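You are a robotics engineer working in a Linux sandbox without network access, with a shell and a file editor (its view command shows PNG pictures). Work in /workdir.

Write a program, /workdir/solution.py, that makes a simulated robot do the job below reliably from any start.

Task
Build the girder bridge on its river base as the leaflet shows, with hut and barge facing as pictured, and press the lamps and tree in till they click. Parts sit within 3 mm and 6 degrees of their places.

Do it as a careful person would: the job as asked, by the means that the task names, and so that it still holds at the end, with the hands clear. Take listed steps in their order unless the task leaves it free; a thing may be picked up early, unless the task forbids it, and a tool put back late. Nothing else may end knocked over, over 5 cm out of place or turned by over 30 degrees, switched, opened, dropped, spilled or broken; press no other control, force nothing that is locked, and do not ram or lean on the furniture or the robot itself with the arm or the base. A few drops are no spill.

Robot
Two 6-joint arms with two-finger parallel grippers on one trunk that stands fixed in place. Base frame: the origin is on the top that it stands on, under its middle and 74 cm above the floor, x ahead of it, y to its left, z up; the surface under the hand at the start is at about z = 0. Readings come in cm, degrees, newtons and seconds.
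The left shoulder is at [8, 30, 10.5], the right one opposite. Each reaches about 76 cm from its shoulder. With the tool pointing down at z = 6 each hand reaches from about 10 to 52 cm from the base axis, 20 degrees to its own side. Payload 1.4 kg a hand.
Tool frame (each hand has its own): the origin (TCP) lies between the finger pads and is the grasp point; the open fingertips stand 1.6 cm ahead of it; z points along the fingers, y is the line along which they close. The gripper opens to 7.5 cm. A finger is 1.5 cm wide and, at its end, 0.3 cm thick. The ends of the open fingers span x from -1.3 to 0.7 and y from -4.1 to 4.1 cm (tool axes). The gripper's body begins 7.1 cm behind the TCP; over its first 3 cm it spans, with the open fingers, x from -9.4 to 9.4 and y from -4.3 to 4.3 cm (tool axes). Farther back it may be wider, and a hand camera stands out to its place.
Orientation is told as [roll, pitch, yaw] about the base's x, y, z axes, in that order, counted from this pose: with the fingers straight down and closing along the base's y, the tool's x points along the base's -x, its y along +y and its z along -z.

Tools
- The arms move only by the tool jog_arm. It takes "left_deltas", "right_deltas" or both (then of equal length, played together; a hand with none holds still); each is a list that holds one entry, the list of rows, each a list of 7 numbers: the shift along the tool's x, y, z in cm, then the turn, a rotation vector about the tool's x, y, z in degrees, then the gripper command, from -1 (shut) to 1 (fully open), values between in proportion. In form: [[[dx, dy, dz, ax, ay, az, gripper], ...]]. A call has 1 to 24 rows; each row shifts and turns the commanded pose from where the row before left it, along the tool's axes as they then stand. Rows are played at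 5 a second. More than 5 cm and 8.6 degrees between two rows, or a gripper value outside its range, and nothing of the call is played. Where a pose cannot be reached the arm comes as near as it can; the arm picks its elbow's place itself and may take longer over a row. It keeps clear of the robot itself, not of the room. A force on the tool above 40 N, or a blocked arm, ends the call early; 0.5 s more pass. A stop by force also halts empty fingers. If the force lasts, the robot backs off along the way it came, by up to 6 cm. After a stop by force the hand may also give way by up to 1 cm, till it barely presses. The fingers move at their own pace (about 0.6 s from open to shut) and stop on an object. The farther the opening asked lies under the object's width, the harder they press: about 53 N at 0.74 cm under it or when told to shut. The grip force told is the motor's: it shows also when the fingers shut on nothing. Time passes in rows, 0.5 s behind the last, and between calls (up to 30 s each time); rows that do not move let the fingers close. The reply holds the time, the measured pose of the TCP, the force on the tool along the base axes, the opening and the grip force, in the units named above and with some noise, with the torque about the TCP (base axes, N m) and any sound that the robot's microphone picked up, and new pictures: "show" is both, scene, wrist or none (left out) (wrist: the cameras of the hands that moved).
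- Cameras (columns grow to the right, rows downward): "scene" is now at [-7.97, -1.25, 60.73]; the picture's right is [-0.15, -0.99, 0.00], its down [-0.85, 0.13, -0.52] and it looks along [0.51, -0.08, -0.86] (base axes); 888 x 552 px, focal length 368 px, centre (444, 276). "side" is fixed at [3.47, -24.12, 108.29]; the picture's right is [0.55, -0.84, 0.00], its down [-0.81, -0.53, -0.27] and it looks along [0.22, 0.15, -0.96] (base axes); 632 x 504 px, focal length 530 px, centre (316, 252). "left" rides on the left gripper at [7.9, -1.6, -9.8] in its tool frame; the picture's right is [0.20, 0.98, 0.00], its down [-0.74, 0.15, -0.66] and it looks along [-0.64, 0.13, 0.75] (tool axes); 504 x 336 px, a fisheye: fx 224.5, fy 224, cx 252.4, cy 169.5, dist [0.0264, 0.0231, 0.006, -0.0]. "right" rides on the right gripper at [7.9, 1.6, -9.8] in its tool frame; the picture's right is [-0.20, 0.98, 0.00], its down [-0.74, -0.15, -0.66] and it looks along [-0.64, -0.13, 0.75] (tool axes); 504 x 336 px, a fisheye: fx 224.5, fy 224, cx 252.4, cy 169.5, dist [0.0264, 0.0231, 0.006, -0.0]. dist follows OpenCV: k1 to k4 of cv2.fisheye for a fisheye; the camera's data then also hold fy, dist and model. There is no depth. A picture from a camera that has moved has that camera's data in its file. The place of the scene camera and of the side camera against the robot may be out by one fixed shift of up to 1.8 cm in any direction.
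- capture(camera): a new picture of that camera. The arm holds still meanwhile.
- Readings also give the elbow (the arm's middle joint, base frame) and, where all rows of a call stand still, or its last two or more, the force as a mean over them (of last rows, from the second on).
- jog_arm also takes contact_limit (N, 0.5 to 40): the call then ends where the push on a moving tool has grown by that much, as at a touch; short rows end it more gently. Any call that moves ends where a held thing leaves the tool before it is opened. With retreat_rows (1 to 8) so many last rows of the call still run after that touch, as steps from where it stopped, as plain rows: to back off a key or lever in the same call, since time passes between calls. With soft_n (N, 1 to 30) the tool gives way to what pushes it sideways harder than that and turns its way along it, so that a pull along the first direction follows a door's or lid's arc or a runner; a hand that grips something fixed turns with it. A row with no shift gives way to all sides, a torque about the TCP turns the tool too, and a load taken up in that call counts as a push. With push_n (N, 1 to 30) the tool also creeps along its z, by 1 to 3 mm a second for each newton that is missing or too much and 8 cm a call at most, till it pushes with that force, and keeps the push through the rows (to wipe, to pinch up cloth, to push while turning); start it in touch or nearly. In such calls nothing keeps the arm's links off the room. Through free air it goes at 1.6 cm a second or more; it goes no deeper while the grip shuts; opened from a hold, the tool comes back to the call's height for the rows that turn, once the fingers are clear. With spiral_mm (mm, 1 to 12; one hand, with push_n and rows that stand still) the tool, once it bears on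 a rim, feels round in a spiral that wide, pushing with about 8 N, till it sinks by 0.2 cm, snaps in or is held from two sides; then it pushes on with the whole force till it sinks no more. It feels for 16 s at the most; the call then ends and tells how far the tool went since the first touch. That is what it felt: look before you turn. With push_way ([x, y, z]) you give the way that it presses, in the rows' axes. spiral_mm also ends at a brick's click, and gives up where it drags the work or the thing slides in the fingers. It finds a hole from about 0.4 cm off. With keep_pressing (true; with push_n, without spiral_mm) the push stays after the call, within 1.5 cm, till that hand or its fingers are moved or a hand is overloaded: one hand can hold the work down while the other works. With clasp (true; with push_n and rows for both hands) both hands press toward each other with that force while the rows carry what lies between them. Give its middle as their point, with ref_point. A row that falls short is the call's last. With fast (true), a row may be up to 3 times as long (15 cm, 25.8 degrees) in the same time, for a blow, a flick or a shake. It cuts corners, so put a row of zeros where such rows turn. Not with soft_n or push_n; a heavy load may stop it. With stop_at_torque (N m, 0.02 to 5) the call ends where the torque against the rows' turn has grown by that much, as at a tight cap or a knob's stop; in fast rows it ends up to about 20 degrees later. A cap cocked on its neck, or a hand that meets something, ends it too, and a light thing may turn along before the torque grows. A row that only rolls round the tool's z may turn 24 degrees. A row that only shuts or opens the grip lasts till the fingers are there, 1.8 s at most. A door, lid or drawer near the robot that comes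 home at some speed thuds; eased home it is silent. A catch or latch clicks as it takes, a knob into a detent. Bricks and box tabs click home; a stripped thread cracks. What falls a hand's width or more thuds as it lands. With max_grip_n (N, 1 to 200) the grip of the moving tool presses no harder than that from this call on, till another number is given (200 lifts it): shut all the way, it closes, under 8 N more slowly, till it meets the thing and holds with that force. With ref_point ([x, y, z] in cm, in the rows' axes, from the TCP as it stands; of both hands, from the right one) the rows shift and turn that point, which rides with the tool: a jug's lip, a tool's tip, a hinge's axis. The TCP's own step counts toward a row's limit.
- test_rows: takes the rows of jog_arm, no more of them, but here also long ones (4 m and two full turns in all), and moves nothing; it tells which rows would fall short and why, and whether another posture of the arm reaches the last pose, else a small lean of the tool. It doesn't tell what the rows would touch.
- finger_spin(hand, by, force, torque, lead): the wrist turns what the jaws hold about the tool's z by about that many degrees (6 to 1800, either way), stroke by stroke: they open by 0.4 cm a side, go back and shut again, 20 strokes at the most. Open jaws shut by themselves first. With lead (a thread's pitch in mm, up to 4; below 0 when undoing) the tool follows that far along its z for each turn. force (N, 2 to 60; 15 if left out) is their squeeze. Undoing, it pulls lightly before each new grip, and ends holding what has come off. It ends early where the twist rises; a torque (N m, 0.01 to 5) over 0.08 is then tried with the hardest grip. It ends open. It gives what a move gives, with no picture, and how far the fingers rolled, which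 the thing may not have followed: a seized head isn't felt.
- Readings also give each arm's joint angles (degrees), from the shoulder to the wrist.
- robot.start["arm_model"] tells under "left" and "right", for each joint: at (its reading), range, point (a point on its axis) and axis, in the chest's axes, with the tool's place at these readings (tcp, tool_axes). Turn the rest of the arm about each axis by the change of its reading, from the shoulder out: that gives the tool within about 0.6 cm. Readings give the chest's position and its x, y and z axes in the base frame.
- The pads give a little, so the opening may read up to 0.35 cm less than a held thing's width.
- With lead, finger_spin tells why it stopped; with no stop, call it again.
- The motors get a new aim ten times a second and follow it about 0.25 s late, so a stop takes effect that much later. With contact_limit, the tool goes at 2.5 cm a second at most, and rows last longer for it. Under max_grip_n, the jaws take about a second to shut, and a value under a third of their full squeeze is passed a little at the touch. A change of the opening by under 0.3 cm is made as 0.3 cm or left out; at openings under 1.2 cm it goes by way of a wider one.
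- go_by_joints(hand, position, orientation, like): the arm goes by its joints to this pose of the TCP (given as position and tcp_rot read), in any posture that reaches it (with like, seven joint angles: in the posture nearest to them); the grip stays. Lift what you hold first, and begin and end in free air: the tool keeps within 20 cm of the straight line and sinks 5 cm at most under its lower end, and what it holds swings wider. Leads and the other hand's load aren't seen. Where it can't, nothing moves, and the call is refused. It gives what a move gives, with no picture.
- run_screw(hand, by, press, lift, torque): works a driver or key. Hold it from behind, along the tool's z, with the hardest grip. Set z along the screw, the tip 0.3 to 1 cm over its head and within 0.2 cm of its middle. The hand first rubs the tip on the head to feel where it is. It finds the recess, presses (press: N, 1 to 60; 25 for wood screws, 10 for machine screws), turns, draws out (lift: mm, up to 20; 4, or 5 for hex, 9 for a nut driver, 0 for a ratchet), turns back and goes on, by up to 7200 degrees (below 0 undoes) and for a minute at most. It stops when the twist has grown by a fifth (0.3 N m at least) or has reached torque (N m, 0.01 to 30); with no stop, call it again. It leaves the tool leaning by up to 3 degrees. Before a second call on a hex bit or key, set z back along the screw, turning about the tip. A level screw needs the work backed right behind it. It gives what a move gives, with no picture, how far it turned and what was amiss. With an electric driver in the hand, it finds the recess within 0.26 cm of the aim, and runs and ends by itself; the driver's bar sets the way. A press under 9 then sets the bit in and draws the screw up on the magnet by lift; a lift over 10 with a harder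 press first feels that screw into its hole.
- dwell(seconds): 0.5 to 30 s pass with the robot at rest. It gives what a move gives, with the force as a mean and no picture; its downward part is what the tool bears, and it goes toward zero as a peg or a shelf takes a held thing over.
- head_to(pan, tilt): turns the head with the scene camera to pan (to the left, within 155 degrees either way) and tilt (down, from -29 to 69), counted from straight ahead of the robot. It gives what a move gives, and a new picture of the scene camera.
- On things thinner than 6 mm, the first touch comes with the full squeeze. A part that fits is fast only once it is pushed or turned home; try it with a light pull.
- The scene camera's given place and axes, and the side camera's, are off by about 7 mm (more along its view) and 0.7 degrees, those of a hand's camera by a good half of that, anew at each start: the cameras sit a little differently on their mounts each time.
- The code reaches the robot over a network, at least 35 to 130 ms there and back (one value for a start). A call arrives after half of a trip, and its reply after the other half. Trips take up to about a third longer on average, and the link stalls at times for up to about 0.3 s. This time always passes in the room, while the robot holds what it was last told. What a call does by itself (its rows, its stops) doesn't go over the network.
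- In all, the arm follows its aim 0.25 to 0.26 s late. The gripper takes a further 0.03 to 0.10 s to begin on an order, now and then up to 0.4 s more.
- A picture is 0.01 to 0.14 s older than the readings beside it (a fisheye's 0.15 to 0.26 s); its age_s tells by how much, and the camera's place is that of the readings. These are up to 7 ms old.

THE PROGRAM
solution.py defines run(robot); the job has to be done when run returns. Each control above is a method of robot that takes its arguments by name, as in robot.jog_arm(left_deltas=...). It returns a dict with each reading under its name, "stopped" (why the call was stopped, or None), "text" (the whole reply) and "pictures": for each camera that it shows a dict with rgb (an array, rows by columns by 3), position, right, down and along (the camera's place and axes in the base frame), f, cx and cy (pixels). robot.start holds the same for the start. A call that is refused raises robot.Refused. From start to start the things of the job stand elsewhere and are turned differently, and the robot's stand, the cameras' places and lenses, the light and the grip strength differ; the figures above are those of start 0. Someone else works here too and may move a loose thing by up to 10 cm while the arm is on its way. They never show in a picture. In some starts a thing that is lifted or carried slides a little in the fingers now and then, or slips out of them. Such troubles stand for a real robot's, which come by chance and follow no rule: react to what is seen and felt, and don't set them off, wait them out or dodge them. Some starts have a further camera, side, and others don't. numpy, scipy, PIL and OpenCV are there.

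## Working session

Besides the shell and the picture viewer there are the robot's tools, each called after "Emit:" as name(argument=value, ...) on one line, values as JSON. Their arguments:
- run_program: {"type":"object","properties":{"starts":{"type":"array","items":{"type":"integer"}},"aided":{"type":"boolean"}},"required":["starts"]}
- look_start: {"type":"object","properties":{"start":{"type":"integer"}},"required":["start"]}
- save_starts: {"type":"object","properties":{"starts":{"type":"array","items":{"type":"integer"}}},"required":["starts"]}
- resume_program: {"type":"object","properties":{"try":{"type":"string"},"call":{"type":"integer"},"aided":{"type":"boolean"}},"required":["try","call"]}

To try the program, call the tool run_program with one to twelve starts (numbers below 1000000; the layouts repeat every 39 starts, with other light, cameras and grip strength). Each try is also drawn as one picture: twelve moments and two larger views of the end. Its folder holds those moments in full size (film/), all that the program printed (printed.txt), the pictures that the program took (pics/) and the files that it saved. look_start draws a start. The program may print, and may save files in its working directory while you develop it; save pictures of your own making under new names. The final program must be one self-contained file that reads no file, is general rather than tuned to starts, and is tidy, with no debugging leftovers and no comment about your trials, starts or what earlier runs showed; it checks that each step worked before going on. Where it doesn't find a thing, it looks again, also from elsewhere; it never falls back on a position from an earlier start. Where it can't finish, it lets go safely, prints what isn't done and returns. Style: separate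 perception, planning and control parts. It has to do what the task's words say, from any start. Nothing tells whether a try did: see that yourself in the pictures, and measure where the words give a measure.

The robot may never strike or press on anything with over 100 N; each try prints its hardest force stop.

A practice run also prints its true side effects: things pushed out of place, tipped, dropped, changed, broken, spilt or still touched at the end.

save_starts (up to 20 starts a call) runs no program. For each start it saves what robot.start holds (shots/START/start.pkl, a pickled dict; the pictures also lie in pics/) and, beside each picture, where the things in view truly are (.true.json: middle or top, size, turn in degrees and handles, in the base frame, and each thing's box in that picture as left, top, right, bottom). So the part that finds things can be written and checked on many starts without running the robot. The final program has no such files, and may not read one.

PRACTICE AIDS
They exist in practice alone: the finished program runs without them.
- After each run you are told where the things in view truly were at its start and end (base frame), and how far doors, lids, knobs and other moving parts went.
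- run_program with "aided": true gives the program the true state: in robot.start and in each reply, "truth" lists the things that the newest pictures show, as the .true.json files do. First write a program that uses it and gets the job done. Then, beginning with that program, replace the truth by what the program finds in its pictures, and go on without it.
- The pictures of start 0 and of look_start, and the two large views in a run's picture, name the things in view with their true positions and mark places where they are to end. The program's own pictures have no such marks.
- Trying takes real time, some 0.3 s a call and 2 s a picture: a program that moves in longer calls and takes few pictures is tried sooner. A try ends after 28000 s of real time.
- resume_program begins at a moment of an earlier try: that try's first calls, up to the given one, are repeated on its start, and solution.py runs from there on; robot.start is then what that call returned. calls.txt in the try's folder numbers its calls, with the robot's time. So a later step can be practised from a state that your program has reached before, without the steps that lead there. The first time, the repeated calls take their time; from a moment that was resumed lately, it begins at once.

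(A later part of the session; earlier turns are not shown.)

```bash
cd /workdir; cat src/a_geom.py src/b_kit.py
```

```text
"""Builds the girder bridge kit with two arms.

The file has five parts: geometry, the description of kit and robot, perception, planning and control.
Lengths are in cm and angles in radians. Poses are 4x4 matrices in the kit's frame, except for "told" poses,
which are the robot's own readings in its base frame.
"""
import functools
import itertools
import math
import os
import re

os.environ.setdefault("OPENBLAS_NUM_THREADS", "1")

import cv2
import numpy as np
from scipy.sparse import csr_array
from scipy.sparse.csgraph import dijkstra
from scipy.spatial import ConvexHull

cv2.setNumThreads(1)
RANDOM = np.random.default_rng(0)
DEG = math.pi / 180
UP = np.array([0.0, 0.0, 1.0])
HANDS = ("left", "right")


# ======================================================================================================
# Geometry
# ======================================================================================================

def frame(rotation=None, origin=(0, 0, 0)):
    pose = np.eye(4)
    if rotation is not None:
        pose[:3, :3] = rotation
    pose[:3, 3] = origin
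    return pose


def shift(x=0.0, y=0.0, z=0.0):
    return frame(None, (x, y, z))


def turn(axis, angle):
    """Rotation about coordinate axis 0, 1 or 2 as a pose; an array of angles gives an array of poses."""
    angle = np.asarray(angle, float)
    pose = np.zeros(angle.shape + (4, 4))
    i, j = (axis + 1) % 3, (axis + 2) % 3
    pose[..., axis, axis] = pose[..., 3, 3] = 1
    pose[..., i, i] = pose[..., j, j] = np.cos(angle)
    pose[..., j, i] = np.sin(angle)
    pose[..., i, j] = -pose[..., j, i]
    return pose


def inverse(pose):
    result = np.zeros_like(pose)
    result[..., :3, :3] = np.swapaxes(pose[..., :3, :3], -1, -2)
    result[..., :3, 3:] = -result[..., :3, :3] @ pose[..., :3, 3:]
    result[..., 3, 3] = 1
    return result


def apply(pose, points):
    points = np.asarray(points, float)
    if pose.ndim == 2:
        return points @ pose[:3, :3].T + pose[:3, 3]
    return points @ np.swapaxes(pose[..., :3, :3], -1, -2) + pose[..., None, :3, 3]


def twist(vector):
    """The pose for a shift and a rotation vector, given as six numbers."""
    return frame(cv2.Rodrigues(np.array(vector[3:], float))[0], vector[:3])


def untwist(pose):
    return np.concatenate([pose[:3, 3], cv2.Rodrigues(np.ascontiguousarray(pose[:3, :3]))[0].ravel()])


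def small_twist(poses):
    """Like untwist, for one or many poses with a small turn."""
    skew = (poses - np.swapaxes(poses, -1, -2)) / 2
    return np.concatenate([poses[..., :3, 3], skew[..., (2, 0, 1), (1, 2, 0)]], axis=-1)


def adjoint(pose):
    """The matrix that takes a small twist from the pose's own axes into those in which the pose is given."""
    rotation = pose[:3, :3]
    return np.block([[rotation, np.cross(pose[:3, 3], rotation.T).T], [np.zeros((3, 3)), rotation]])


def doubt_of(shift_cm, turn_deg):
    """A covariance from standard deviations, each one number or three."""
    return np.diag(np.concatenate([np.broadcast_to(shift_cm, 3), np.broadcast_to(turn_deg, 3) * DEG]) ** 2)


def unit(vectors):
    vectors = np.asarray(vectors, float)
    return vectors / (np.linalg.norm(vectors, axis=-1, keepdims=True) + 1e-12)


def distance(first, second):
    return np.linalg.norm(np.subtract(first, second), axis=-1)


def lattice(*axes):
    return np.array(list(itertools.product(*axes)), float)


def upright(direction):
    """The least turn that brings a direction to point straight up."""
    axis = np.cross(direction, (0, 0, 1))
    sine = np.linalg.norm(axis)
    return twist([0, 0, 0, *((axis / sine if sine > 1e-6 else np.eye(3)[0]) * math.atan2(sine, direction[2]))])


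def angle_between(first, second):
    """The angle of the turn from one pose to another."""
    trace = np.sum(first[..., :3, :3] * second[..., :3, :3], axis=(-1, -2))
    return np.arccos(np.clip((trace - 1) / 2, -1, 1))


class Solid:
    """A convex piece of a thing, possibly with convex pockets cut into it and another paint on its level faces."""

    def __init__(self, points, paint, level_paint=None, pockets=()):
        self.points, self.pockets = np.asarray(points, float), list(pockets)
        hull = ConvexHull(self.points)
        equations, self.volume = hull.equations, hull.volume
        same = np.abs(equations[:, None] - equations).max(axis=2) < 1e-6
        self.planes = equations[~np.tril(same, -1).any(axis=1)]
        level = np.abs(self.planes[:, 2]) > 0.999
        self.paints = np.where(level, PAINT[level_paint or paint], PAINT[paint])
        on_plane = (np.abs(self.points @ self.planes[:, :3].T + self.planes[:, 3]) < 1e-6).astype(int)
        self.edges = np.argwhere(np.triu(on_plane @ on_plane.T >= 2, 1))
        shared = on_plane[self.edges[:, 0]] * on_plane[self.edges[:, 1]]
        self.edge_normals = self.planes[np.argsort(-shared, axis=1)[:, :2], :3]


def block(x, y, z, paint, level_paint=None, pockets=()):
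    """A box; each extent is a pair of limits or a width about zero."""
    limits = [(-e / 2, e / 2) if np.isscalar(e) else e for e in (x, y, z)]
    return Solid(lattice(*limits), paint, level_paint, pockets)


def plinth(length, width, height, paint, level_paint=None, pockets=()):
    """A box that stands on the origin, its lower edges chamfered."""
    sole = lattice(about(0, length - 0.3), about(0, width - 0.3), [0])
    body = lattice(about(0, length), about(0, width), (0.15, height))
    return Solid(np.vstack([sole, body]), paint, level_paint, pockets)


def about(middle, width):
    return middle - width / 2, middle + width / 2


def lathe(profile, paint, at=(0, 0), pockets=(), sides=12):
    """A round piece from (radius, height) pairs."""
    angles = np.arange(sides) * 2 * math.pi / sides
    swell = math.pi / sides / math.sin(math.pi / sides)
    return Solid([(at[0] + swell * r * math.cos(a), at[1] + swell * r * math.sin(a), z)
                  for r, z in profile for a in angles], paint, None, pockets)


class Shape:
    """A rigid set of solids. For collisions it is a box for each solid, or for each storey if heights are given."""

    def __init__(self, solids, storeys=None):
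        self.solids = solids
        groups = {}
        for number, solid in enumerate(solids):
            key = number if storeys is None else np.searchsorted(storeys, solid.points[:, 2].min() + 0.01)
            groups.setdefault(key, []).extend(solid.points)
        self.boxes = np.array([(np.min(points, axis=0), np.max(points, axis=0)) for points in groups.values()])
        self.pieces = solids + [pocket for solid in solids for pocket in solid.pockets]
        self.points = np.vstack([solid.points for solid in solids])
        self.low, self.high = self.points.min(axis=0), self.points.max(axis=0)
        self.centre = (self.low + self.high) / 2
        self.radius = np.linalg.norm(self.points - self.centre, axis=1).max()
        self.edges = np.vstack([piece.points[piece.edges] for piece in self.pieces])
        self.edge_normals = np.vstack([piece.edge_normals * (piece in solids) for piece in self.pieces])

    def bodies(self, pose):
        return [(self, pose)]


class Group:
    """Several (shape, pose) pairs that are fitted to a picture as one body."""

    def __init__(self, members):
        self.members = members
        self.edges = np.vstack([apply(pose, shape.edges) for shape, pose in members])
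        self.edge_normals = np.vstack([shape.edge_normals @ pose[:3, :3].T for shape, pose in members])

    def bodies(self, pose):
        return [(shape, pose @ place) for shape, place in self.members]


def skin(shape, spacing):
    """Points all over the faces of a shape's boxes."""
    points = []
    for low, high in shape.boxes:
        grid = lattice(*(np.linspace(a, b, int((b - a) / spacing) + 2) for a, b in zip(low, high)))
        points.append(grid[((grid == low) | (grid == high)).any(axis=1)])
    return np.vstack(points)


def pierce(solid, eye, rays):
    """Inverse distances at which rays (3 x n) cross the solid's planes, split into entering and leaving ones."""
    offset = solid.planes[:, :3] @ eye + solid.planes[:, 3] + 1e-9
    nearness = (solid.planes[:, :3] / -offset[:, None]).astype(np.float32) @ rays
    front = offset > 0
    return front, nearness[front], nearness[~front]


def cast(bodies, eye, rays):
    """Follows unit rays into (shape, pose) pairs: inverse distance, body, paint and normal of what is hit."""
    count = len(rays)
    nearness, normal = np.zeros(count, np.float32), np.zeros((count, 3), np.float32)
    owner, paint = np.full(count, -1), np.zeros(count, int)
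    rays = np.asarray(rays, np.float32)
    for number, (shape, pose) in enumerate(bodies):
        towards = apply(pose, shape.centre) - eye
        beyond = towards @ towards - shape.radius ** 2
        chosen = np.flatnonzero(rays @ towards.astype(np.float32) > (math.sqrt(beyond) if beyond > 0 else -1e9))
        if not len(chosen):
            continue
        local_eye = (eye - pose[:3, 3]) @ pose[:3, :3]
        local_rays = pose[:3, :3].T.astype(np.float32) @ rays[chosen].T
        for solid in shape.solids:
            front, entering, leaving = pierce(solid, local_eye, local_rays)
            if not len(entering):
                continue
            enter, leave = entering.min(axis=0), leaving.max(axis=0)
            hits = np.flatnonzero((enter > leave) & (enter > nearness[chosen]))
            if not len(hits):
                continue
            faces = entering[:, hits].argmin(axis=0)
            enter, paints = enter[hits], solid.paints[front][faces]
            normals = (solid.planes[front, :3] @ pose[:3, :3].T)[faces]
            for pocket in solid.pockets:
                front, entering, leaving = pierce(pocket, local_eye, local_rays[:, hits])
                wall = leaving.max(axis=0)
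                inside = np.flatnonzero((entering.min(axis=0, initial=1e9) >= enter) & (wall < enter))
                faces = leaving[:, inside].argmax(axis=0)
                enter[inside], paints[inside] = wall[inside], pocket.paints[~front][faces]
                normals[inside] = -(pocket.planes[~front, :3] @ pose[:3, :3].T)[faces]
            seen = (enter > leave[hits]) & (enter > nearness[chosen[hits]])
            where = chosen[hits[seen]]
            nearness[where], owner[where] = enter[seen], number
            paint[where], normal[where] = paints[seen], normals[seen]
    return nearness, owner, paint, normal


# ======================================================================================================
# The kit, the bench and the robot
# ======================================================================================================

# Each paint's colour on faces that look up and on faces that look sideways. "motley" is any colour at all.
PAINTS = dict(
    motley=((190, 183, 170), (170, 163, 150)), table=((154, 147, 129), (60, 60, 55)),
    board=((220, 180, 110), (74, 50, 20)), beech=((170, 112, 58), (58, 27, 5)),
    grass=((140, 155, 64), (40, 55, 20)), water=((70, 125, 145), (30, 50, 60)),
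    plywood=((212, 182, 132), (70, 60, 40)), black=((32, 27, 22), (11, 8, 4)),
    ring=((150, 110, 30), (100, 70, 15)), brass=((215, 165, 65), (115, 70, 12)),
    concrete=((214, 198, 176), (118, 104, 82)), granite=((90, 82, 68), (50, 42, 30)),
    gneiss=((178, 166, 150), (102, 94, 80)),
    stone=((190, 164, 120), (95, 75, 45)), ballast=((120, 104, 84), (60, 55, 45)),
    sleeper=((52, 38, 28), (16, 10, 6)), rail=((200, 190, 165), (70, 55, 35)),
    brick=((178, 114, 84), (70, 36, 22)), steel=((155, 143, 126), (20, 16, 8)),
    green=((58, 108, 54), (8, 30, 8)), blue=((48, 90, 162), (5, 16, 44)),
    slate=((78, 79, 83), (22, 20, 16)), planks=((222, 200, 155), (128, 104, 66)),
    yellow=((225, 175, 35), (140, 85, 8)), white=((235, 225, 210), (140, 130, 115)),
    fir=((55, 100, 45), (8, 24, 8)), bark=((80, 44, 22), (30, 12, 5)),
    glass=((200, 180, 110), (140, 114, 60)), finger=((56, 52, 48), (28, 24, 19)))
PAINT = {name: number for number, name in enumerate(PAINTS)}
COLOURS = np.array(list(PAINTS.values()), np.float32)

# The kit's frame has its origin on the table under the middle of the river base; the bridge runs along its y.
BOARD_TOP, RACK_TOP, BASE_TOP, SOCKET, PIN = 0.92, 1.73, 2.65, 0.8, 0.7
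BRIDGE_X, FRONT_X, ABUTMENT_Y, PIER_Y, SPAN, SLOT_Y, HUT_Y = 2.8, -4.5, 17.3, 5.5, 11.0, 2.35, 16.5
CABLES_Y = -48
LAMP_HOLES, TREE_HOLE = ((-4.8, 11.2), (-4.8, -11.2)), (-4.5, -16.8)
RACK_SLOTS = [shift(-16.3 + 3.8 * n, 35.2, RACK_TOP - SOCKET) @ turn(2, 90 * DEG) for n in range(6)]
HOLDER_HOLES = [shift(-16.3 + 5.5 * n, 25.5, RACK_TOP - PIN) for n in range(3)]
BASE_HOLES = [shift(*hole, BASE_TOP - PIN) for hole in (*LAMP_HOLES, TREE_HOLE)]


def river_base():
    def socket(x, y, length, width):
        return block(about(x, length + 0.09), about(y, width + 0.09), (BASE_TOP - 0.73, BASE_TOP + 0.003),
                     "black", "plywood")

    height = (BOARD_TOP, BASE_TOP)
    solids = [block(15, (9, 20), height, "black", "grass",
                    [socket(BRIDGE_X, ABUTMENT_Y, 5.6, 4.4), socket(FRONT_X, HUT_Y, 2.4, 3.4)]),
              block(15, (-20, -9), height, "black", "grass", [socket(BRIDGE_X, -ABUTMENT_Y, 5.6, 4.4)]),
              block(15, 18, height, "black", "water",
                    [socket(BRIDGE_X, y, 5.6, 3) for y in (PIER_Y, -PIER_Y)] + [socket(FRONT_X, 0, 2.2, 5.2)])]
    for place in (*LAMP_HOLES, TREE_HOLE):
        solids += [lathe([(0.7, BASE_TOP - 0.1), (0.7, BASE_TOP + 0.01)], "ring", place),
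                   lathe([(0.35, BASE_TOP - 0.1), (0.35, BASE_TOP + 0.02)], "black", place)]
    shape = Shape(solids, [])
    shore = (np.abs(shape.edges[:, 0, 1]) == 9) & (shape.edges[:, 0, 1] == shape.edges[:, 1, 1])
    shape.edges, shape.edge_normals = shape.edges[~shore], shape.edge_normals[~shore]
    return shape


BASE = river_base()
TABLE = Shape([block((-47.9, 31.8), (-150, 55.7), (-20, 0), "table")])
BOARD = Shape([block((-21, 10), 84, (-5, BOARD_TOP), "board")])
RACKS = Shape([block((-17.72, 4.08), (31, 39.4), (BOARD_TOP, RACK_TOP), "beech"),
               block((-17.72, -3.8), (24.1, 26.9), (BOARD_TOP, RACK_TOP), "beech")])
LEAFLET = Shape([block((0, 0.8), 42, (0, 30.3), "motley"), block((0.8, 4), 40, (0, 18), "motley")])
ROOM = Shape([block((32, 60), 400, (-80, 150), "motley"), block((5, 32), 400, (58, 70), "motley"),
              block((16, 31), (-150, -48), (0, 8), "motley"), block((16, 31), (-150, -54), (8, 17), "motley"),
              block((7.1, 16), (-150, -53), (0, 7.4), "motley"), block((10.8, 32), 45, (-5, 0.3), "motley")])
BENCH = [(BASE, np.eye(4)), (RACKS, np.eye(4)), (BOARD, np.eye(4)), (TABLE, np.eye(4)), (ROOM, np.eye(4)),
         (LEAFLET, shift(x=10.3) @ turn(1, 22 * DEG))]


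def ground_height(x, y):
    """The height of table, board, racks or river base at places in the kit's frame."""
    height = np.zeros(np.shape(x))
    for low, high in (*BOARD.boxes, *RACKS.boxes, *BASE.boxes):
        height = np.where((x > low[0]) & (x < high[0]) & (y > low[1]) & (y < high[1]), high[2], height)
    return height


def peg(x, z):
    shank = lattice(about(x, 0.6), about(0, 0.6), (z, z + 0.65))
    return Solid(np.vstack([shank, lattice(about(x, 0.32), about(0, 0.32), [z + 0.8])]), "brass")


def track(ends, sleepers, z):
    return ([block(ends, about(y, 0.12), (z + 0.17, z + 0.42), "rail") for y in (-0.875, 0.875)]
            + [block(about(x, 0.3), 2.9, (z, z + 0.17), "sleeper") for x in sleepers])


def footing(paint, inside):
    return Shape([plinth(3, 5.6, 2.6, paint, "concrete", [block(1.9, 4.3, (1.8, 2.603), inside, paint)])])


def girder(heights, paint):
    outline = [(-5.2, SOCKET), (5.2, SOCKET), *zip(np.linspace(-5.2, 5.2, len(heights)), heights)]
    return Shape([plinth(7, 0.4, SOCKET, paint), Solid([(x, y, z) for x, z in outline for y in (-0.35, 0.35)], paint)])


class Kind:
    """A sort of part, in a frame with the origin under the middle of its foot.

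    turns is the number of turns about z that leave it the same. Each grip is the axis along which the fingers
    close, the width between them, a cost, and the points where the middle of the fingertips may be. other_looks
    are the same shape in other paints.
    """

    def __init__(self, name, shape, turns, grips, depth=SOCKET, lift=2.0, other_looks=()):
        self.lift, self.looks = lift, (shape, *other_looks)
        self.name, self.shape, self.grips, self.depth, self.round = name, shape, grips, depth, turns > 2
        self.symmetries = turn(2, np.arange(turns) * 2 * math.pi / turns)
        middles = [(solid.points.min(axis=0) + solid.points.max(axis=0)) / 2 for solid in shape.solids]
        self.mass_centre = np.average(middles, axis=0, weights=[solid.volume for solid in shape.solids])
        self.rests, self.steady_rests = [], []
        self._find_rests()

    def _find_rests(self):
        """Lists the poses in which it can lie on level ground, with its mass centre over the origin."""
        planes = ConvexHull(self.shape.points).equations
        heights = -(planes[:, :3] @ self.mass_centre + planes[:, 3])
        for down, height in sorted(zip(planes[:, :3], heights), key=lambda pair: pair[1]):
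            cosines = planes[:, :3] @ down
            others = np.abs(cosines) < 0.9999
            margin = np.min((heights - height * cosines)[others] / np.sqrt(1 - cosines[others] ** 2)) / height
            twins = self.symmetries[:, :3, :3] @ down
            if (margin > 0.22 or down[2] < -0.999) and all((twins @ r[2, :3]).min() > -0.98 for r in self.rests):
                self.rests.append(self.levelled(shift(z=height) @ upright(-down) @ shift(*-self.mass_centre)))
                self.steady_rests += self.rests[-1:] * int(margin > 0.22)

    def levelled(self, pose):
        """The same pose, but a round part that lies is spun about its axis until its y is level."""
        lying = self.round and pose[2, 2] < 0.9
        return pose @ turn(2, math.atan2(pose[2, 1], pose[2, 0])) if lying else pose

    def settled(self, pose):
        """The pose in which it comes to rest if it is lowered on to the ground, tipping over any step."""
        middle = apply(pose, self.mass_centre)
        points = apply(pose, self.shape.edges[:, :1] + np.diff(self.shape.edges, axis=1) * np.linspace(0, 1, 25)[:, None])
        points = points.reshape(-1, 3) - middle
        points = points[points[:, 2] < points[:, 2].min() + 0.8]
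        tips = np.array([twist([0, 0, 0, size * math.cos(way), size * math.sin(way), 0])
                         for size in (0.4 * DEG, 2 * DEG) for way in np.arange(24) * 15 * DEG] + [np.eye(4)])
        tipped = shift(*middle)
        on_level_ground = np.ptp(ground_height(*apply(tipped, points).T[:2])) == 0
        for _ in range(30):
            trials = shift(*middle) @ tips[-1 if on_level_ground else 0:] @ frame(tipped[:3, :3])
            x, y, z = apply(trials, points).T
            rises = (ground_height(x, y) - z).max(axis=0)
            tipped = trials[rises.argmin()]
            if rises.min() > rises[-1] - 1e-4:
                break
        return shift(z=rises.min()) @ tipped @ shift(*-middle) @ pose

    def reversed(self, pose):
        """The pose with back and front exchanged."""
        return pose @ shift(*2 * self.shape.centre[:2]) @ turn(2, math.pi)

    def nearest_twin(self, pose, other):
        """Of the poses that look the same as the first, the one that is turned most like the other."""
        if self.round:
            relative = inverse(pose) @ other
            return pose @ turn(2, math.atan2(relative[1, 0] - relative[0, 1], relative[0, 0] + relative[1, 1]))
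        twins = pose @ self.symmetries
        return twins[angle_between(twins, other).argmin()]


FOOTING = Kind("footing", footing("granite", "black"), 2,
               [(0, 3.0, 0, [(0, 0, 2.1), (0, 0, 1.4), (0, 1.9, 2.1)]), (1, 5.6, 0.1, [(0, 0, 2.1), (0, 0, 1.3)])],
               other_looks=[footing("gneiss", "gneiss")])
ABUTMENT = Kind("abutment", Shape([
    plinth(4.4, 5.6, 6.44, "stone"), block(4.4, 5.6, (6.44, 6.8), "concrete"), peg(1.5, 6.8),
    block((-2.2, 0.7), 5.6, (6.8, 7.83), "stone", "ballast"), *track((-2.2, 0.7), np.linspace(-1.84, 0.34, 4), 7.83),
    *(block((-2.2, 0.7), about(y, 0.5), (7.83, 8.7), "stone", "concrete") for y in (-2.55, 2.55))], [6.8]), 1,
    [(0, 4.4, 0, [(0, 0, 5.4), (0, 0, 3.8), (0, 0, 2.2), (0, 2, 5.8), (0, -2, 5.8)]),
     (1, 5.6, 0, [(0, 0, 5.8), (0, 0, 4.0), (0, 0, 2.2)]), (1, 5.6, 1, [(-0.75, 0, 8)])])
PIER = Kind("pier", Shape([
    plinth(1.8, 4.2, 4.45, "brick"), block(2.8, 5, (4.45, 5), "concrete"), peg(0.7, 5), peg(-0.7, 5)], [4.45, 5]), 2,
    [(0, 2.8, 0.6, [(0, y, 4.62) for y in (0, 1.2, 2, 2.4)]), (1, 5.0, 1, [(0, 0, 4.65), (0.4, 0, 4.65)]),
     (0, 1.8, 0, [(0, 1.2, 2.4), (0, 0, 1)]), (1, 4.2, 0, [(0.3, 0, 2.3), (0, 0, 1)])])
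DECK = Kind("deck", Shape([
    block(10.9, 5.8, (0, 1), "steel", None,
          [block(about(x, 0.76), 0.7, (-0.003, 1.003), "steel") for x in (-4.8, 4.8)]
          + [block(7.1, about(y, 0.5), (-0.003, 1.003), "steel") for y in (-SLOT_Y, SLOT_Y)]),
    *track(10.9, np.linspace(-3.75, 3.75, 12), 1)], [1, 1.17]), 2,
    [(1, 5.8, 0, [(x, 0, z) for x in (0, 3.5) for z in (0.95, 1.15, 0.3)]), (2, 1.42, 1, [(4.5, 0, 0.71)])],
    lift=3.0)
STRAIGHT = Kind("straight girder", girder([3, 3], "green"), 2,
                [(1, 0.7, 0, [(x, 0, 2.2) for x in (0, 2, 4.2)]), (2, 3.0, 1, lattice((-2.7, 2.7), (0.6, 0.75), [1.5])),
                 (2, 2.2, 1, lattice((-4.6, 4.6), (0.6, 0.75), [1.9]))])
BOWED = Kind("bowed girder", girder(4.2 - 1.8 * np.linspace(-1, 1, 11) ** 2, "blue"), 2,
             [(1, 0.7, 0, [(0, 0, 2.9), (0, 0, 2.2), (2, 0, 2.2), (4.2, 0, 2)]),
              (2, 4.2, 1, lattice([0], (0.6, 0.75), [2.1])), (2, 4.0, 1.5, lattice((-2.1, 2.1), (0.6, 0.75), [2]))])
HUT = Kind("hut", Shape([
    plinth(3.4, 2.4, 0.8, "concrete"), block(3.4, 2.4, (0.8, 3.2), "planks"),
    Solid(np.vstack([lattice(about(0, 3.7), about(0, 2.7), [3.2]), lattice(about(0, 3.7), [0], [4.2])]), "slate"),
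    block((-1.2, -0.3), (-1.22, -1.1), (0.8, 2.9), "sleeper"), block((0.3, 1.3), (-1.22, -1.1), (1.87, 2.8), "slate")],
    [3.2]), 1,
    [(0, 3.7, 0, [(0, 0, 3.1), (0, 0.4, 3.3), (0, -0.4, 3.3)]), (1, 2.7, 1, [(0, 0, 2.7)]),
     (0, 3.4, 0, [(0, 0, 1), (0, 0.5, 2.1), (0, -0.5, 2.1)]), (1, 2.44, 0, [(0, 0, 1), (0.9, 0, 2.1), (-0.9, 0, 2.1)])])
BARGE = Kind("barge", Shape([
    plinth(5.2, 2.2, 0.8, "black"),
    Solid(np.vstack([lattice((-2.92, 2.38), about(0, 2.22), (0.8, 1.8)), lattice([3.6], [0], (0.8, 1.8))]), "yellow"),
    block((-0.6, 2.17), 1.54, (1.7, 1.94), "slate"), block((-2.62, -1), 1.62, (1.8, 2.98), "white"),
    block((-2.64, -0.98), 1.2, (2.46, 2.87), "black")], [1.8]), 1,
    [(1, 2.22, 0, [(0, 0, 1.85), (0, 0, 2.05), (0, 0, 1.2), (-2, 0, 1.85)]),
     (0, 1.66, 0.5, [(-1.81, 0, 2.9), (-1.81, 0, 3.1)]), (1, 1.62, 1, [(-1.81, 0, 2.9), (-1.81, 0, 3.2)]),
     (2, 3.0, 1, [(-1.8, 0.3, 1.5), (-1.8, -0.3, 1.5)])])
LAMP = Kind("lamp", Shape([
    lathe([(0.2, 0), (0.33, 0.15), (0.33, PIN)], "brass"), lathe([(0.68, PIN), (0.68, 1.95)], "black"),
    lathe([(0.12, 1.95), (0.12, 6.15)], "black"), lathe([(0.18, 6.15), (0.4, 6.93)], "glass"),
    lathe([(0.46, 6.93), (0.03, 7.4)], "black")], [PIN, 1.95, 6.15]), 24,
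    [(1, 1.38, 0, [(0, 0, 1.75), (0, 0, 1.95), (0.35, 0, 1.7), (0.55, 0, 1.4)]),
     (1, 0.85, 6, [(0.2, 0, 6.8), (0.55, 0, 6.8)])], PIN)
TREE = Kind("tree", Shape([
    lathe([(0.2, 0), (0.33, 0.15), (0.33, PIN)], "brass"), lathe([(0.68, PIN), (0.68, 1.95)], "bark"),
    lathe([(0.2, 1.95), (0.2, 3.2)], "bark"),
    *(lathe([(1.59 - 0.263 * n, 3.2 + 1.07 * n), (0.02, min(5.4 + 1.07 * n, 8.35))], "fir") for n in range(4))]), 24,
    [(1, 3.22, 0.5, [(0, 0, 3.0)]), (1, 1.38, 0, [(0, 0, 1.4), (0, 0, 1.75)]), (1, 1.38, 1, [(0.5, 0, 1.4)]),
     (1, 2.69, 4, [(0, 0, 4.3)])], PIN)
GIRDERS = (STRAIGHT, BOWED)
KINDS = (FOOTING, ABUTMENT, PIER, DECK, STRAIGHT, BOWED, BARGE, HUT, LAMP, TREE)


class Seat:
    """A place in the finished model: the leaflet's step, what goes there, where, and the seats that carry it."""

    def __init__(self, step, kind, name, place, yaw_deg, hosts=()):
        self.step, self.kind, self.hosts = step, kind, hosts
        self.name, self.pose = f"{name} {kind.name}".strip(), shift(*place) @ turn(2, yaw_deg * DEG)


def leaflet_seats():
    """The hut's door faces the front, and the barge's bow points to the right."""
    floor, sides = BASE_TOP - SOCKET, (("left", 1), ("right", -1))
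    footings = [Seat(2, FOOTING, name, (BRIDGE_X, side * PIER_Y, floor), 90) for name, side in sides]
    abutments = [Seat(3, ABUTMENT, name, (BRIDGE_X, side * ABUTMENT_Y, floor), -90 * side) for name, side in sides]
    piers = [Seat(4, PIER, name, (BRIDGE_X, side * PIER_Y, floor + 1.8), 90, [host])
             for (name, side), host in zip(sides, footings)]
    bearers = [abutments[0], *piers, abutments[1]]
    seats = footings + abutments + piers
    for number, name in enumerate(("left", "middle", "right")):
        y = (1 - number) * SPAN
        deck = Seat(5, DECK, name, (BRIDGE_X, y, floor + 6.8), 90, bearers[number:number + 2])
        step, kind = (7, BOWED) if name == "middle" else (6, STRAIGHT)
        seats += [deck] + [Seat(step, kind, f"{edge} {name}", (BRIDGE_X + x, y, floor + 7), 90, [deck])
                           for edge, x in (("rear", SLOT_Y), ("front", -SLOT_Y))]
    seats += [Seat(8, BARGE, "", (FRONT_X, 0, floor), -90), Seat(8, HUT, "", (FRONT_X, HUT_Y, floor), -90)]
    seats += [Seat(9, LAMP, name, (*hole, BASE_TOP - PIN), 0) for (name, _), hole in zip(sides, LAMP_HOLES)]
    return sorted(seats + [Seat(9, TREE, "", (*TREE_HOLE, BASE_TOP - PIN), 0)], key=lambda seat: seat.step)


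SEATS = leaflet_seats()

# Sections through a finger from its tip back: z, x of its rear edge, and its inner and outer face beyond the gap.
FINGER_SECTIONS = np.array([(1.55, -0.45, 0.01, 0.27), (0.5, -1.46, 0.01, 0.48), (-1, -2.83, 0.08, 0.73),
                            (-2.1, -3.82, 0.15, 1.17), (-3.2, -4.92, 0.22, 1.64), (-4.3, -7.6, 0.6, 2.3),
                            (-4.7, -9.4, 0.7, 2.45), (-7, -9.4, 0.7, 2.45)])
FINGER_FRONT, FINGERTIP, WIDEST = 0.61, np.array([-0.1, 0, 0.75]), 7.5


def finger(side):
    rings = [[(x, side * y, z) for x in (FINGER_FRONT, rear) for y in faces] for z, rear, *faces in FINGER_SECTIONS]
    shape = Shape([Solid(front + back, "finger") for front, back in itertools.pairwise(rings)])
    heights = shape.edges[:, :, 2]
    outline = (heights.min(axis=1) > -3.3) & ((np.ptp(heights, axis=1) > 0.1) | (heights[:, 0] > 1))
    shape.edges, shape.edge_normals = shape.edges[outline], shape.edge_normals[outline]
    return shape


def casing(*boxes):
    return Shape([block(*box, "motley") for box in boxes])


FINGERS = (finger(1), finger(-1))
LINKS = (casing(((-3.8, 5.5), 9, (-4.5, 3.5))),
         casing((6, 6.4, (3, 23)), (6.8, 9.6, (20, 29.8))),
         casing(((-8.8, 2), 9.6, (-3, 8)), ((-8.8, -3), 6.6, (8, 27.6))),
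         casing(((-3, 3), 8, (-3, 3)), ((-9.6, -2), 6.4, (0, 10.6))),
         casing((6, 6, (-3.5, 8.2))),
         casing(((-9.5, 0.7), 8.6, (-8.7, -6.9)), ((-9.5, -6), 3, (-11, -8.7)), ((-2, 8), 4, (-12.4, -11))))
CAMERA = casing((2.4, 2.4, (-2.4, -0.05)))
BARRED = (casing(*(((1.5, 10.5), about(y, 22.4), (-5, 6.9)) for y in (-30, 30))), casing((9, 7.4, (-4.5, 23))))
ARM_SHAPES = (*LINKS, CAMERA, *FINGERS)
ARM_FOOT = casing((7.4, 20, (-5, 0.5)), (7.6, 7.6, (0, 6)))
TRUNK = [(casing((10.6, 10.6, (-5, 2)), (7.6, 8, (2, 11))), np.eye(4)),
         (casing((4.5, 4.5, (0, 46))), shift(z=10) @ turn(1, -19 * DEG))]
```

```bash
cd /workdir; cat src/c_world.py src/h_rig.py src/i_survey.py
```

```text
class Part:
    """A part that has been sighted. It is sure once a close look has confirmed it.

    slack is how far off its pose may be, seat where it has been built in, clarity how well the head's camera last
    saw it, and views are the close looks that it has had while in doubt.
    """

    def __init__(self, kind, pose):
        self.kind, self.pose, self.clarity = kind, pose, 0.0
        self.question()

    def question(self):
        self.sure, self.slack, self.seat, self.views = False, 1.0, None, []

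    def settle_in(self, seat):
        self.pose, self.seat, self.slack = seat.pose, seat, 0.05

    @property
    def centre(self):
        return apply(self.pose, self.kind.shape.centre)


class World:
    """All that is known of the room.

    stand is the robot's base frame, and head what turns the told pose of the head's camera into its true one.
    While parts are sought (wary), all the air just above the table counts as taken.
    """

    LOW_AIR = casing((300, 300, (0, 10)))

    def __init__(self, arms):
        self.arms, self.parts, self.wary = arms, [], True
        self.stand, self.head = np.eye(4), None

    def place_robot(self, stand):
        self.stand = stand
        for arm in self.arms:
            arm.stand = stand

    def fixtures(self):
        trunk = self.stand @ shift(*np.mean([arm.errors[:2] for arm in self.arms], axis=0))
        return (BENCH + [(shape, trunk @ pose) for shape, pose in TRUNK]
                + [(ARM_FOOT, self.stand @ shift(*arm.foot[:2, 3] + arm.errors[:2])) for arm in self.arms])

    def bodies(self, without=()):
        """Everything that shows in pictures, but for the given arms, parts and shapes."""
        return ([body for arm in self.arms if arm not in without for body in arm.bodies() if body[0] not in without]
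                + [(part.kind.shape, part.pose) for part in self.parts if part not in without]
                + [body for body in self.fixtures() if body[0] not in without])

    def obstacles(self, without=(), parked=False):
        """Everything that an arm can run into, as (shape, pose, padding), with the arms as they are or parked."""
        return ([(*body, 0.0) for body in self.fixtures() + [(self.LOW_AIR, np.eye(4))] * self.wary if body[0] not in without]
                + [(*body, 0.5) for arm in self.arms if arm not in without
                   for body in arm.bodies(arm.parked if parked else None)]
                + [(part.kind.shape, part.pose, part.slack) for part in self.parts if part not in without])

    def loose(self, kind=None):
        return [part for part in self.parts if part.sure and part.seat is None and kind in (None, part.kind)]

    def doubtful(self):
        return [part for part in self.parts if not part.sure]

    def seated(self, seat):
        return next((part for part in self.parts if part.seat is seat), None)

    def vacate(self, seat):
        """Puts the part in a seat in doubt, and all that it carried."""
        if part := self.seated(seat):
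            part.question()
        for other in SEATS:
            if seat in other.hosts:
                self.vacate(other)

    def holder(self, part):
        return next((arm for arm in self.arms if arm.load is part), None)

    def vacant(self, slot, but_for=()):
        return all(distance(part.pose[:3, 3], slot[:3, 3]) > 1.8 for part in self.parts if part not in but_for)

    def missing(self, besides=()):
        """The kinds of which the bridge needs more than the sure parts and some others."""
        found = [part.kind for part in self.parts if part.sure or part in besides]
        return [kind for kind in KINDS if found.count(kind) < sum(seat.kind is kind for seat in SEATS)]
# ======================================================================================================
# Control
# ======================================================================================================

class Setback(Exception):
    """A step has not gone as planned, so the builder has to look and plan again."""


def told_tool(reply, hand):
    roll, pitch, yaw = np.array(reply[f"{hand}_tcp_rot"]) * DEG
    return shift(*reply[f"{hand}_position"]) @ turn(2, yaw) @ turn(1, pitch) @ turn(0, roll) @ turn(1, math.pi)


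def within_reach(arm, joints):
    if arm.leeway(joints).min() < -12 * DEG:
        raise Setback("a pose is out of reach")
    return arm.feasible(joints)


class Rig:
    """Moves the robot, and keeps the world's arms in step with its readings."""

    GIVE = np.array([0.045, 0.045, 0.028])  # cm by which a command is shifted to take off a newton

    def __init__(self, robot):
        self.robot = robot
        self.world = World([Arm(hand, inverse(told_tool(robot.start, hand)) @ View(robot.start["pictures"][hand]).pose)
                            for hand in HANDS])
        self.openings, self.clicked = dict.fromkeys(self.world.arms, WIDEST), False
        self.read(robot.start)

    def read(self, reply):
        self.reply = self.listen(reply)
        for arm in self.world.arms:
            arm.joints, arm.gap = arm.told_joints(told_tool(reply, arm.hand)), reply[f"{arm.hand}_finger_gap"]
            if arm.load:
                arm.load.pose = arm.tool @ arm.hold

    def listen(self, reply):
        for sound in re.findall("snap|click|pop", " ".join(re.findall("heard:.*", reply.get("text", "")))):
            self.clicked = sound != "pop"
        return reply

    def force(self, arm):
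        """The force on the tool, in the kit's axes."""
        force = self.reply.get(f"{arm.hand}_mean force", self.reply[f"{arm.hand}_ft_force"])
        return arm.stand[:3, :3] @ force

    def play(self, arm, joints=(), still=0, **options):
        """Passes through the joint angles, one row each, and rests for some rows. Tells why it stopped, if it did."""
        poses = arm.told_tool(np.vstack([arm.joints, *joints]))
        steps = [untwist(step) for step in inverse(poses[:-1]) @ poses[1:]] + [np.zeros(6)] * still
        rows = [[*step[:3].tolist(), *(step[3:] / DEG).tolist(), 2 * float(self.openings[arm]) / WIDEST - 1]
                for step in steps]
        for start in range(0, len(rows), 24):
            try:
                self.read(self.robot.jog_arm(**{f"{arm.hand}_deltas": [rows[start:start + 24]]}, **options))
            except self.robot.Refused as refusal:
                raise Setback(str(refusal)) from refusal
            if arm.load and arm.gap < 0.12:
                raise Setback(f"the {arm.load.kind.name} has left the fingers")
            trouble = self.reply["stopped"] or ("out of reach" if "out of reach" in self.reply["text"] else None)
            if trouble:
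                return trouble
        return None

    def grip(self, arm, opening):
        if abs(opening - self.openings[arm]) > 0.05:
            self.openings[arm] = opening
            self.play(arm, still=2)

    def slide(self, arm, *tools, pace=1.0, still=2, **options):
        """Takes the tool through some poses on straight lines, at so many cm a row."""
        poses = [arm.tool]
        for tool in tools:
            start, step = poses[-1], untwist(inverse(poses[-1]) @ tool)
            rows = math.ceil(max(np.linalg.norm(step[:3]) / pace, np.linalg.norm(step[3:]) / (4 * DEG), 1))
            poses += [start @ twist(step * row / rows) for row in range(1, rows + 1)]
        joints = arm.joints_for(np.array(poses))
        joints = joints[1:] + arm.joints - joints[0]
        return self.play(arm, within_reach(arm, joints), still, **options)

    def reach(self, arm, *tools, tolerance):
        """Slides, and then makes up for what the soft joints have left of the way."""
        for way in (tools, tools[-1:], tools[-1:]):
            if distance(arm.tool[:3, 3], tools[-1][:3, 3]) > tolerance:
                stopped = self.slide(arm, *way, pace=0.8)
                if stopped or np.linalg.norm(self.force(arm)) > 14:
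                    raise Setback(stopped or "the hand has met something")

    def lift(self, arm, tool):
        if self.slide(arm, shift(z=1) @ arm.tool, tool, pace=0.5, contact_limit=15):
            raise Setback(f"the {arm.load.kind.name} does not come up")

    def press(self, arm):
        """Presses the load down harder and harder, until it clicks or the push goes astray, and eases off again."""
        for newtons in (15, 22, 29):
            self.play(arm, still=10, push_n=newtons, push_way=(-arm.tool[2, :3]).tolist())
            if self.clicked or np.linalg.norm(self.force(arm)[:2]) > 9:
                break
        self.ease(arm, UP)

    def ease(self, arm, axes=1):
        """Takes back what push there is on the tool, along all axes or only some."""
        for _ in range(9):
            force = axes * self.force(arm)
            if np.linalg.norm(force) > 6.5:
                self.slide(arm, shift(*self.GIVE * force) @ arm.tool, pace=0.25, still=3)

    def travel(self, arm, goal, opening=None):
        """Takes the arm to some joint angles on a free way. An empty hand arrives with the given opening."""
        if opening and opening < arm.gap and not arm.load:
            self.grip(arm, opening)
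        path = Way(self.world, arm, within_reach(arm, goal)).shortest(5 if arm.load else 1)
        if path is None:
            raise Setback("there is no free way")
        self.follow(arm, path)
        if opening and not arm.load:
            self.grip(arm, opening)

    def follow(self, arm, path):
        for number, joints in enumerate(path, 1):
            poses = arm.told_tool(np.linspace(arm.joints, joints, 12))
            effort = max(joint_distance(arm.joints, joints) / 6, angle_between(poses[1:], poses[:-1]).max() / DEG)
            rows = int((1.7 if arm.load else 1) * (effort + 2 * effort ** 0.5) + 1)
            shares = (1 - np.cos(np.linspace(0, math.pi, rows + 1)[1:, None])) / 2
            stopped = self.play(arm, arm.joints + shares * (joints - arm.joints), 2 * (number == len(path)), fast=True)
            if stopped:
                raise Setback(stopped)

    def unfold(self, arm):
        """Draws the hand up and in, and parks the arm. That needs no knowledge of the room."""
        self.follow(arm, [np.array([arm.joints[0], *TUCKED[0], 0]), arm.parked])

    def park(self, arm):
        if joint_distance(arm.joints, arm.parked) > 3:
            self.travel(arm, arm.parked)

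    def make_way(self, arm):
        for other in self.world.arms:
            if other is not arm and not other.load:
                self.park(other)

    def gaze(self, pan, tilt=57):
        self.read(self.robot.head_to(pan=float(pan), tilt=tilt))
        return scene_view(self.world, self.reply["pictures"]["scene"])

    def look(self, arm, bent=False):
        reply = self.listen(self.robot.capture(camera=arm.hand))
        return wrist_view(self.world, arm, reply["pictures"][arm.hand], bent)


class Surveyor:
    """Finds the kit and its parts with the cameras of head and hands."""

    CLOSE = 34

    def __init__(self, rig):
        self.rig, self.world, self.pan, self.clutter = rig, rig.world, 0.0, []

    def get_bearings(self):
        """Finds the river base, and shows it to each hand from three sides, from which the arm's errors are learned."""
        rig, world = self.rig, self.world
        for arm in world.arms:
            rig.unfold(arm)
        pan = rig.reply["head pan, tilt"][0]
        if not any(rig.gaze(pan + more, tilt) for tilt in (57, 45) for more in (0, 25, -25, 50, -50)):
            raise Setback("the river base is not to be seen")
        self.pan = 0.7 * math.atan2(*inverse(world.stand)[1::-1, 3]) / DEG
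        for arm in world.arms:
            target, eyes = np.array([-3, np.clip((arm.stand @ arm.foot)[1, 3], -8, 8), 3]), []
            while len(arm.sightings) < 3 and len(eyes) < 7:
                view = self.look_at(target, unlike=eyes, arms=[arm], nearest=24)
                eyes.append(view.eye if view else target)

    def look_at(self, target, without=(), unlike=(), arms=None, nearest=19):
        """A view of a point from whichever hand gets a good one most easily; None if neither does."""
        rig, world = self.rig, self.world
        options = [(cost + 0.5 * (joint_distance(arm.joints, arm.parked) < 3), arm, joints) for arm in arms or world.arms
                   for cost, joints in itertools.islice(plan_views(world, arm, target, nearest, without, unlike), 0, 9, 4)]
        for _, arm, joints in sorted(options, key=lambda option: option[0]):
            try:
                rig.make_way(arm)
                rig.travel(arm, joints, WIDEST)
                return rig.look(arm)
            except Setback:
                continue
        return None

    def look_on(self, arm, part, seat):
        """Brings a free hand to where it sees from the front how a part goes into its seat. Gives its view or None."""
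        centre = apply(seat.pose, seat.kind.shape.centre)
        return self.look_at(centre, [part], not_frontal(centre), [arm], nearest=17)

    def update(self):
        """Sees whether the loose parts are still where they were, and finds those that are not."""
        if self.world.loose():
            audit(self.world, self.rig.gaze(self.pan))
        self.take_stock()

    def inspect(self, part, seat, view=None):
        """A view that shows a part in its seat: the given one, or a close one from one of three sides; else None.

        The hut is looked at from the front, as it looks the same either way round from above and from its gables.
        """
        centre = apply(seat.pose, seat.kind.shape.centre)
        eyes = not_frontal(centre) if seat.kind is HUT else []
        for number in range(4):
            if number:
                view = self.look_at(centre, [part], eyes, nearest=17)
            if view and is_seated(self.world, part, seat, view):
                return view
            eyes += [view.eye] if view else []
        return None

    def review(self, seats):
        """Vacates those of the seats in which their parts are no longer seen. Tells whether all are filled."""
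        world, view = self.world, None
        for part in filter(None, map(world.seated, seats)):
            still_good = view and distance(view.eye, part.centre) < 27 and visible_share(world, part, view) > 0.6
            view = self.inspect(part, part.seat, view if still_good else None)
            if not view:
                world.vacate(part.seat)
        return all(map(world.seated, seats))

    def take_stock(self):
        """Looks until all parts are sure, or all places have been seen."""
        world, search, hint = self.world, None, None
        while world.missing():
            doubtful = sorted(world.doubtful(), key=lambda part: (part.kind in world.missing()) + part.clarity)
            if doubtful:
                hint = doubtful[-1].centre if hint is None and not world.wary else hint
                self.examine(doubtful[-1])
                continue
            search = search or self.search(hint)
            if not next(search, False):
                break
        world.parts, world.wary = [part for part in world.parts if part.sure], False

    def examine(self, part):
        """Looks closely at a doubtful part, and settles what it and others near it are, if the view is enough for that."""
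        world = self.world
        view = self.look_at(part.centre, [part], [seen.eye for seen in part.views])
        if view is None:
            world.parts.remove(part)
            return
        for other in sorted(world.doubtful(), key=lambda other: distance(other.centre, view.eye)):
            if other is part or (not other.views and distance(other.centre, view.eye) < self.CLOSE
                                 and visible_share(world, other, view) > 0.8):
                trust, lead = appraise(world, other, view)
                looks = min(len(other.views), 4) - 1
                if trust > (0.59, 0.53, 0.49, 0.45)[looks] and lead > (1.2, 1.1, 1.05, 1)[looks]:
                    other.sure, other.slack = True, 0.3
                elif trust < (0.33, 0.39, 0.43, 1)[looks] and other is part:
                    world.parts.remove(part)
                    self.clutter.append(part.centre)

    def search(self, hint):
        """Adds doubtful parts from one picture after another: from the head, then of the ground that is least known."""
        rig, world = self.rig, self.world
        rig.make_way(None)
        world.wary = True
        places = lattice(np.arange(TABLE.low[0] + 2, TABLE.high[0] - 2, 2.5), np.arange(CABLES_Y - 8, TABLE.high[1], 2.5), [1.2])
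        places[:, 2] += ground_height(*places.T[:2])
        room = Space(world.obstacles([*world.arms, World.LOW_AIR])).room_at(places, 1)
        reach = np.min([distance(places, (arm.stand @ arm.foot)[:3, 3]) for arm in world.arms], axis=0)
        places = places[(room > 0.9) & (reach < 66) & (apply(inverse(world.stand), places)[:, 0] > -4)]
        unseen = np.ones(len(places)) if hint is None else 1 + 20 * np.exp(-(distance(places, hint) / 14) ** 2)
        neighbours = np.exp(-(distance(places[:, None], places) / 7) ** 2)
        for number, pan in enumerate([0, None, 6, None, 30, -30] + [None] * 23):
            if pan is not None:
                rig.make_way(None)
                view, farthest, left = rig.gaze(self.pan + pan), 200, 0.8 if number else 0.1
            else:
                best = np.argmax(unseen * (neighbours @ unseen))
                unseen *= 1 - 0.8 * neighbours[best] ** 4
                view, farthest, left = self.look_at(places[best], nearest=27), 42, 0.03
            if view:
                ranges = distance(places, view.eye)
                clear = cast(world.bodies(), view.eye, unit(places - view.eye))[0] * ranges < 1
                unseen[clear & (ranges < farthest) & view.covers(view.project(places), 25)] *= left
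                discover(world, view, farthest, () if view.fisheye else self.clutter)
                yield True
```

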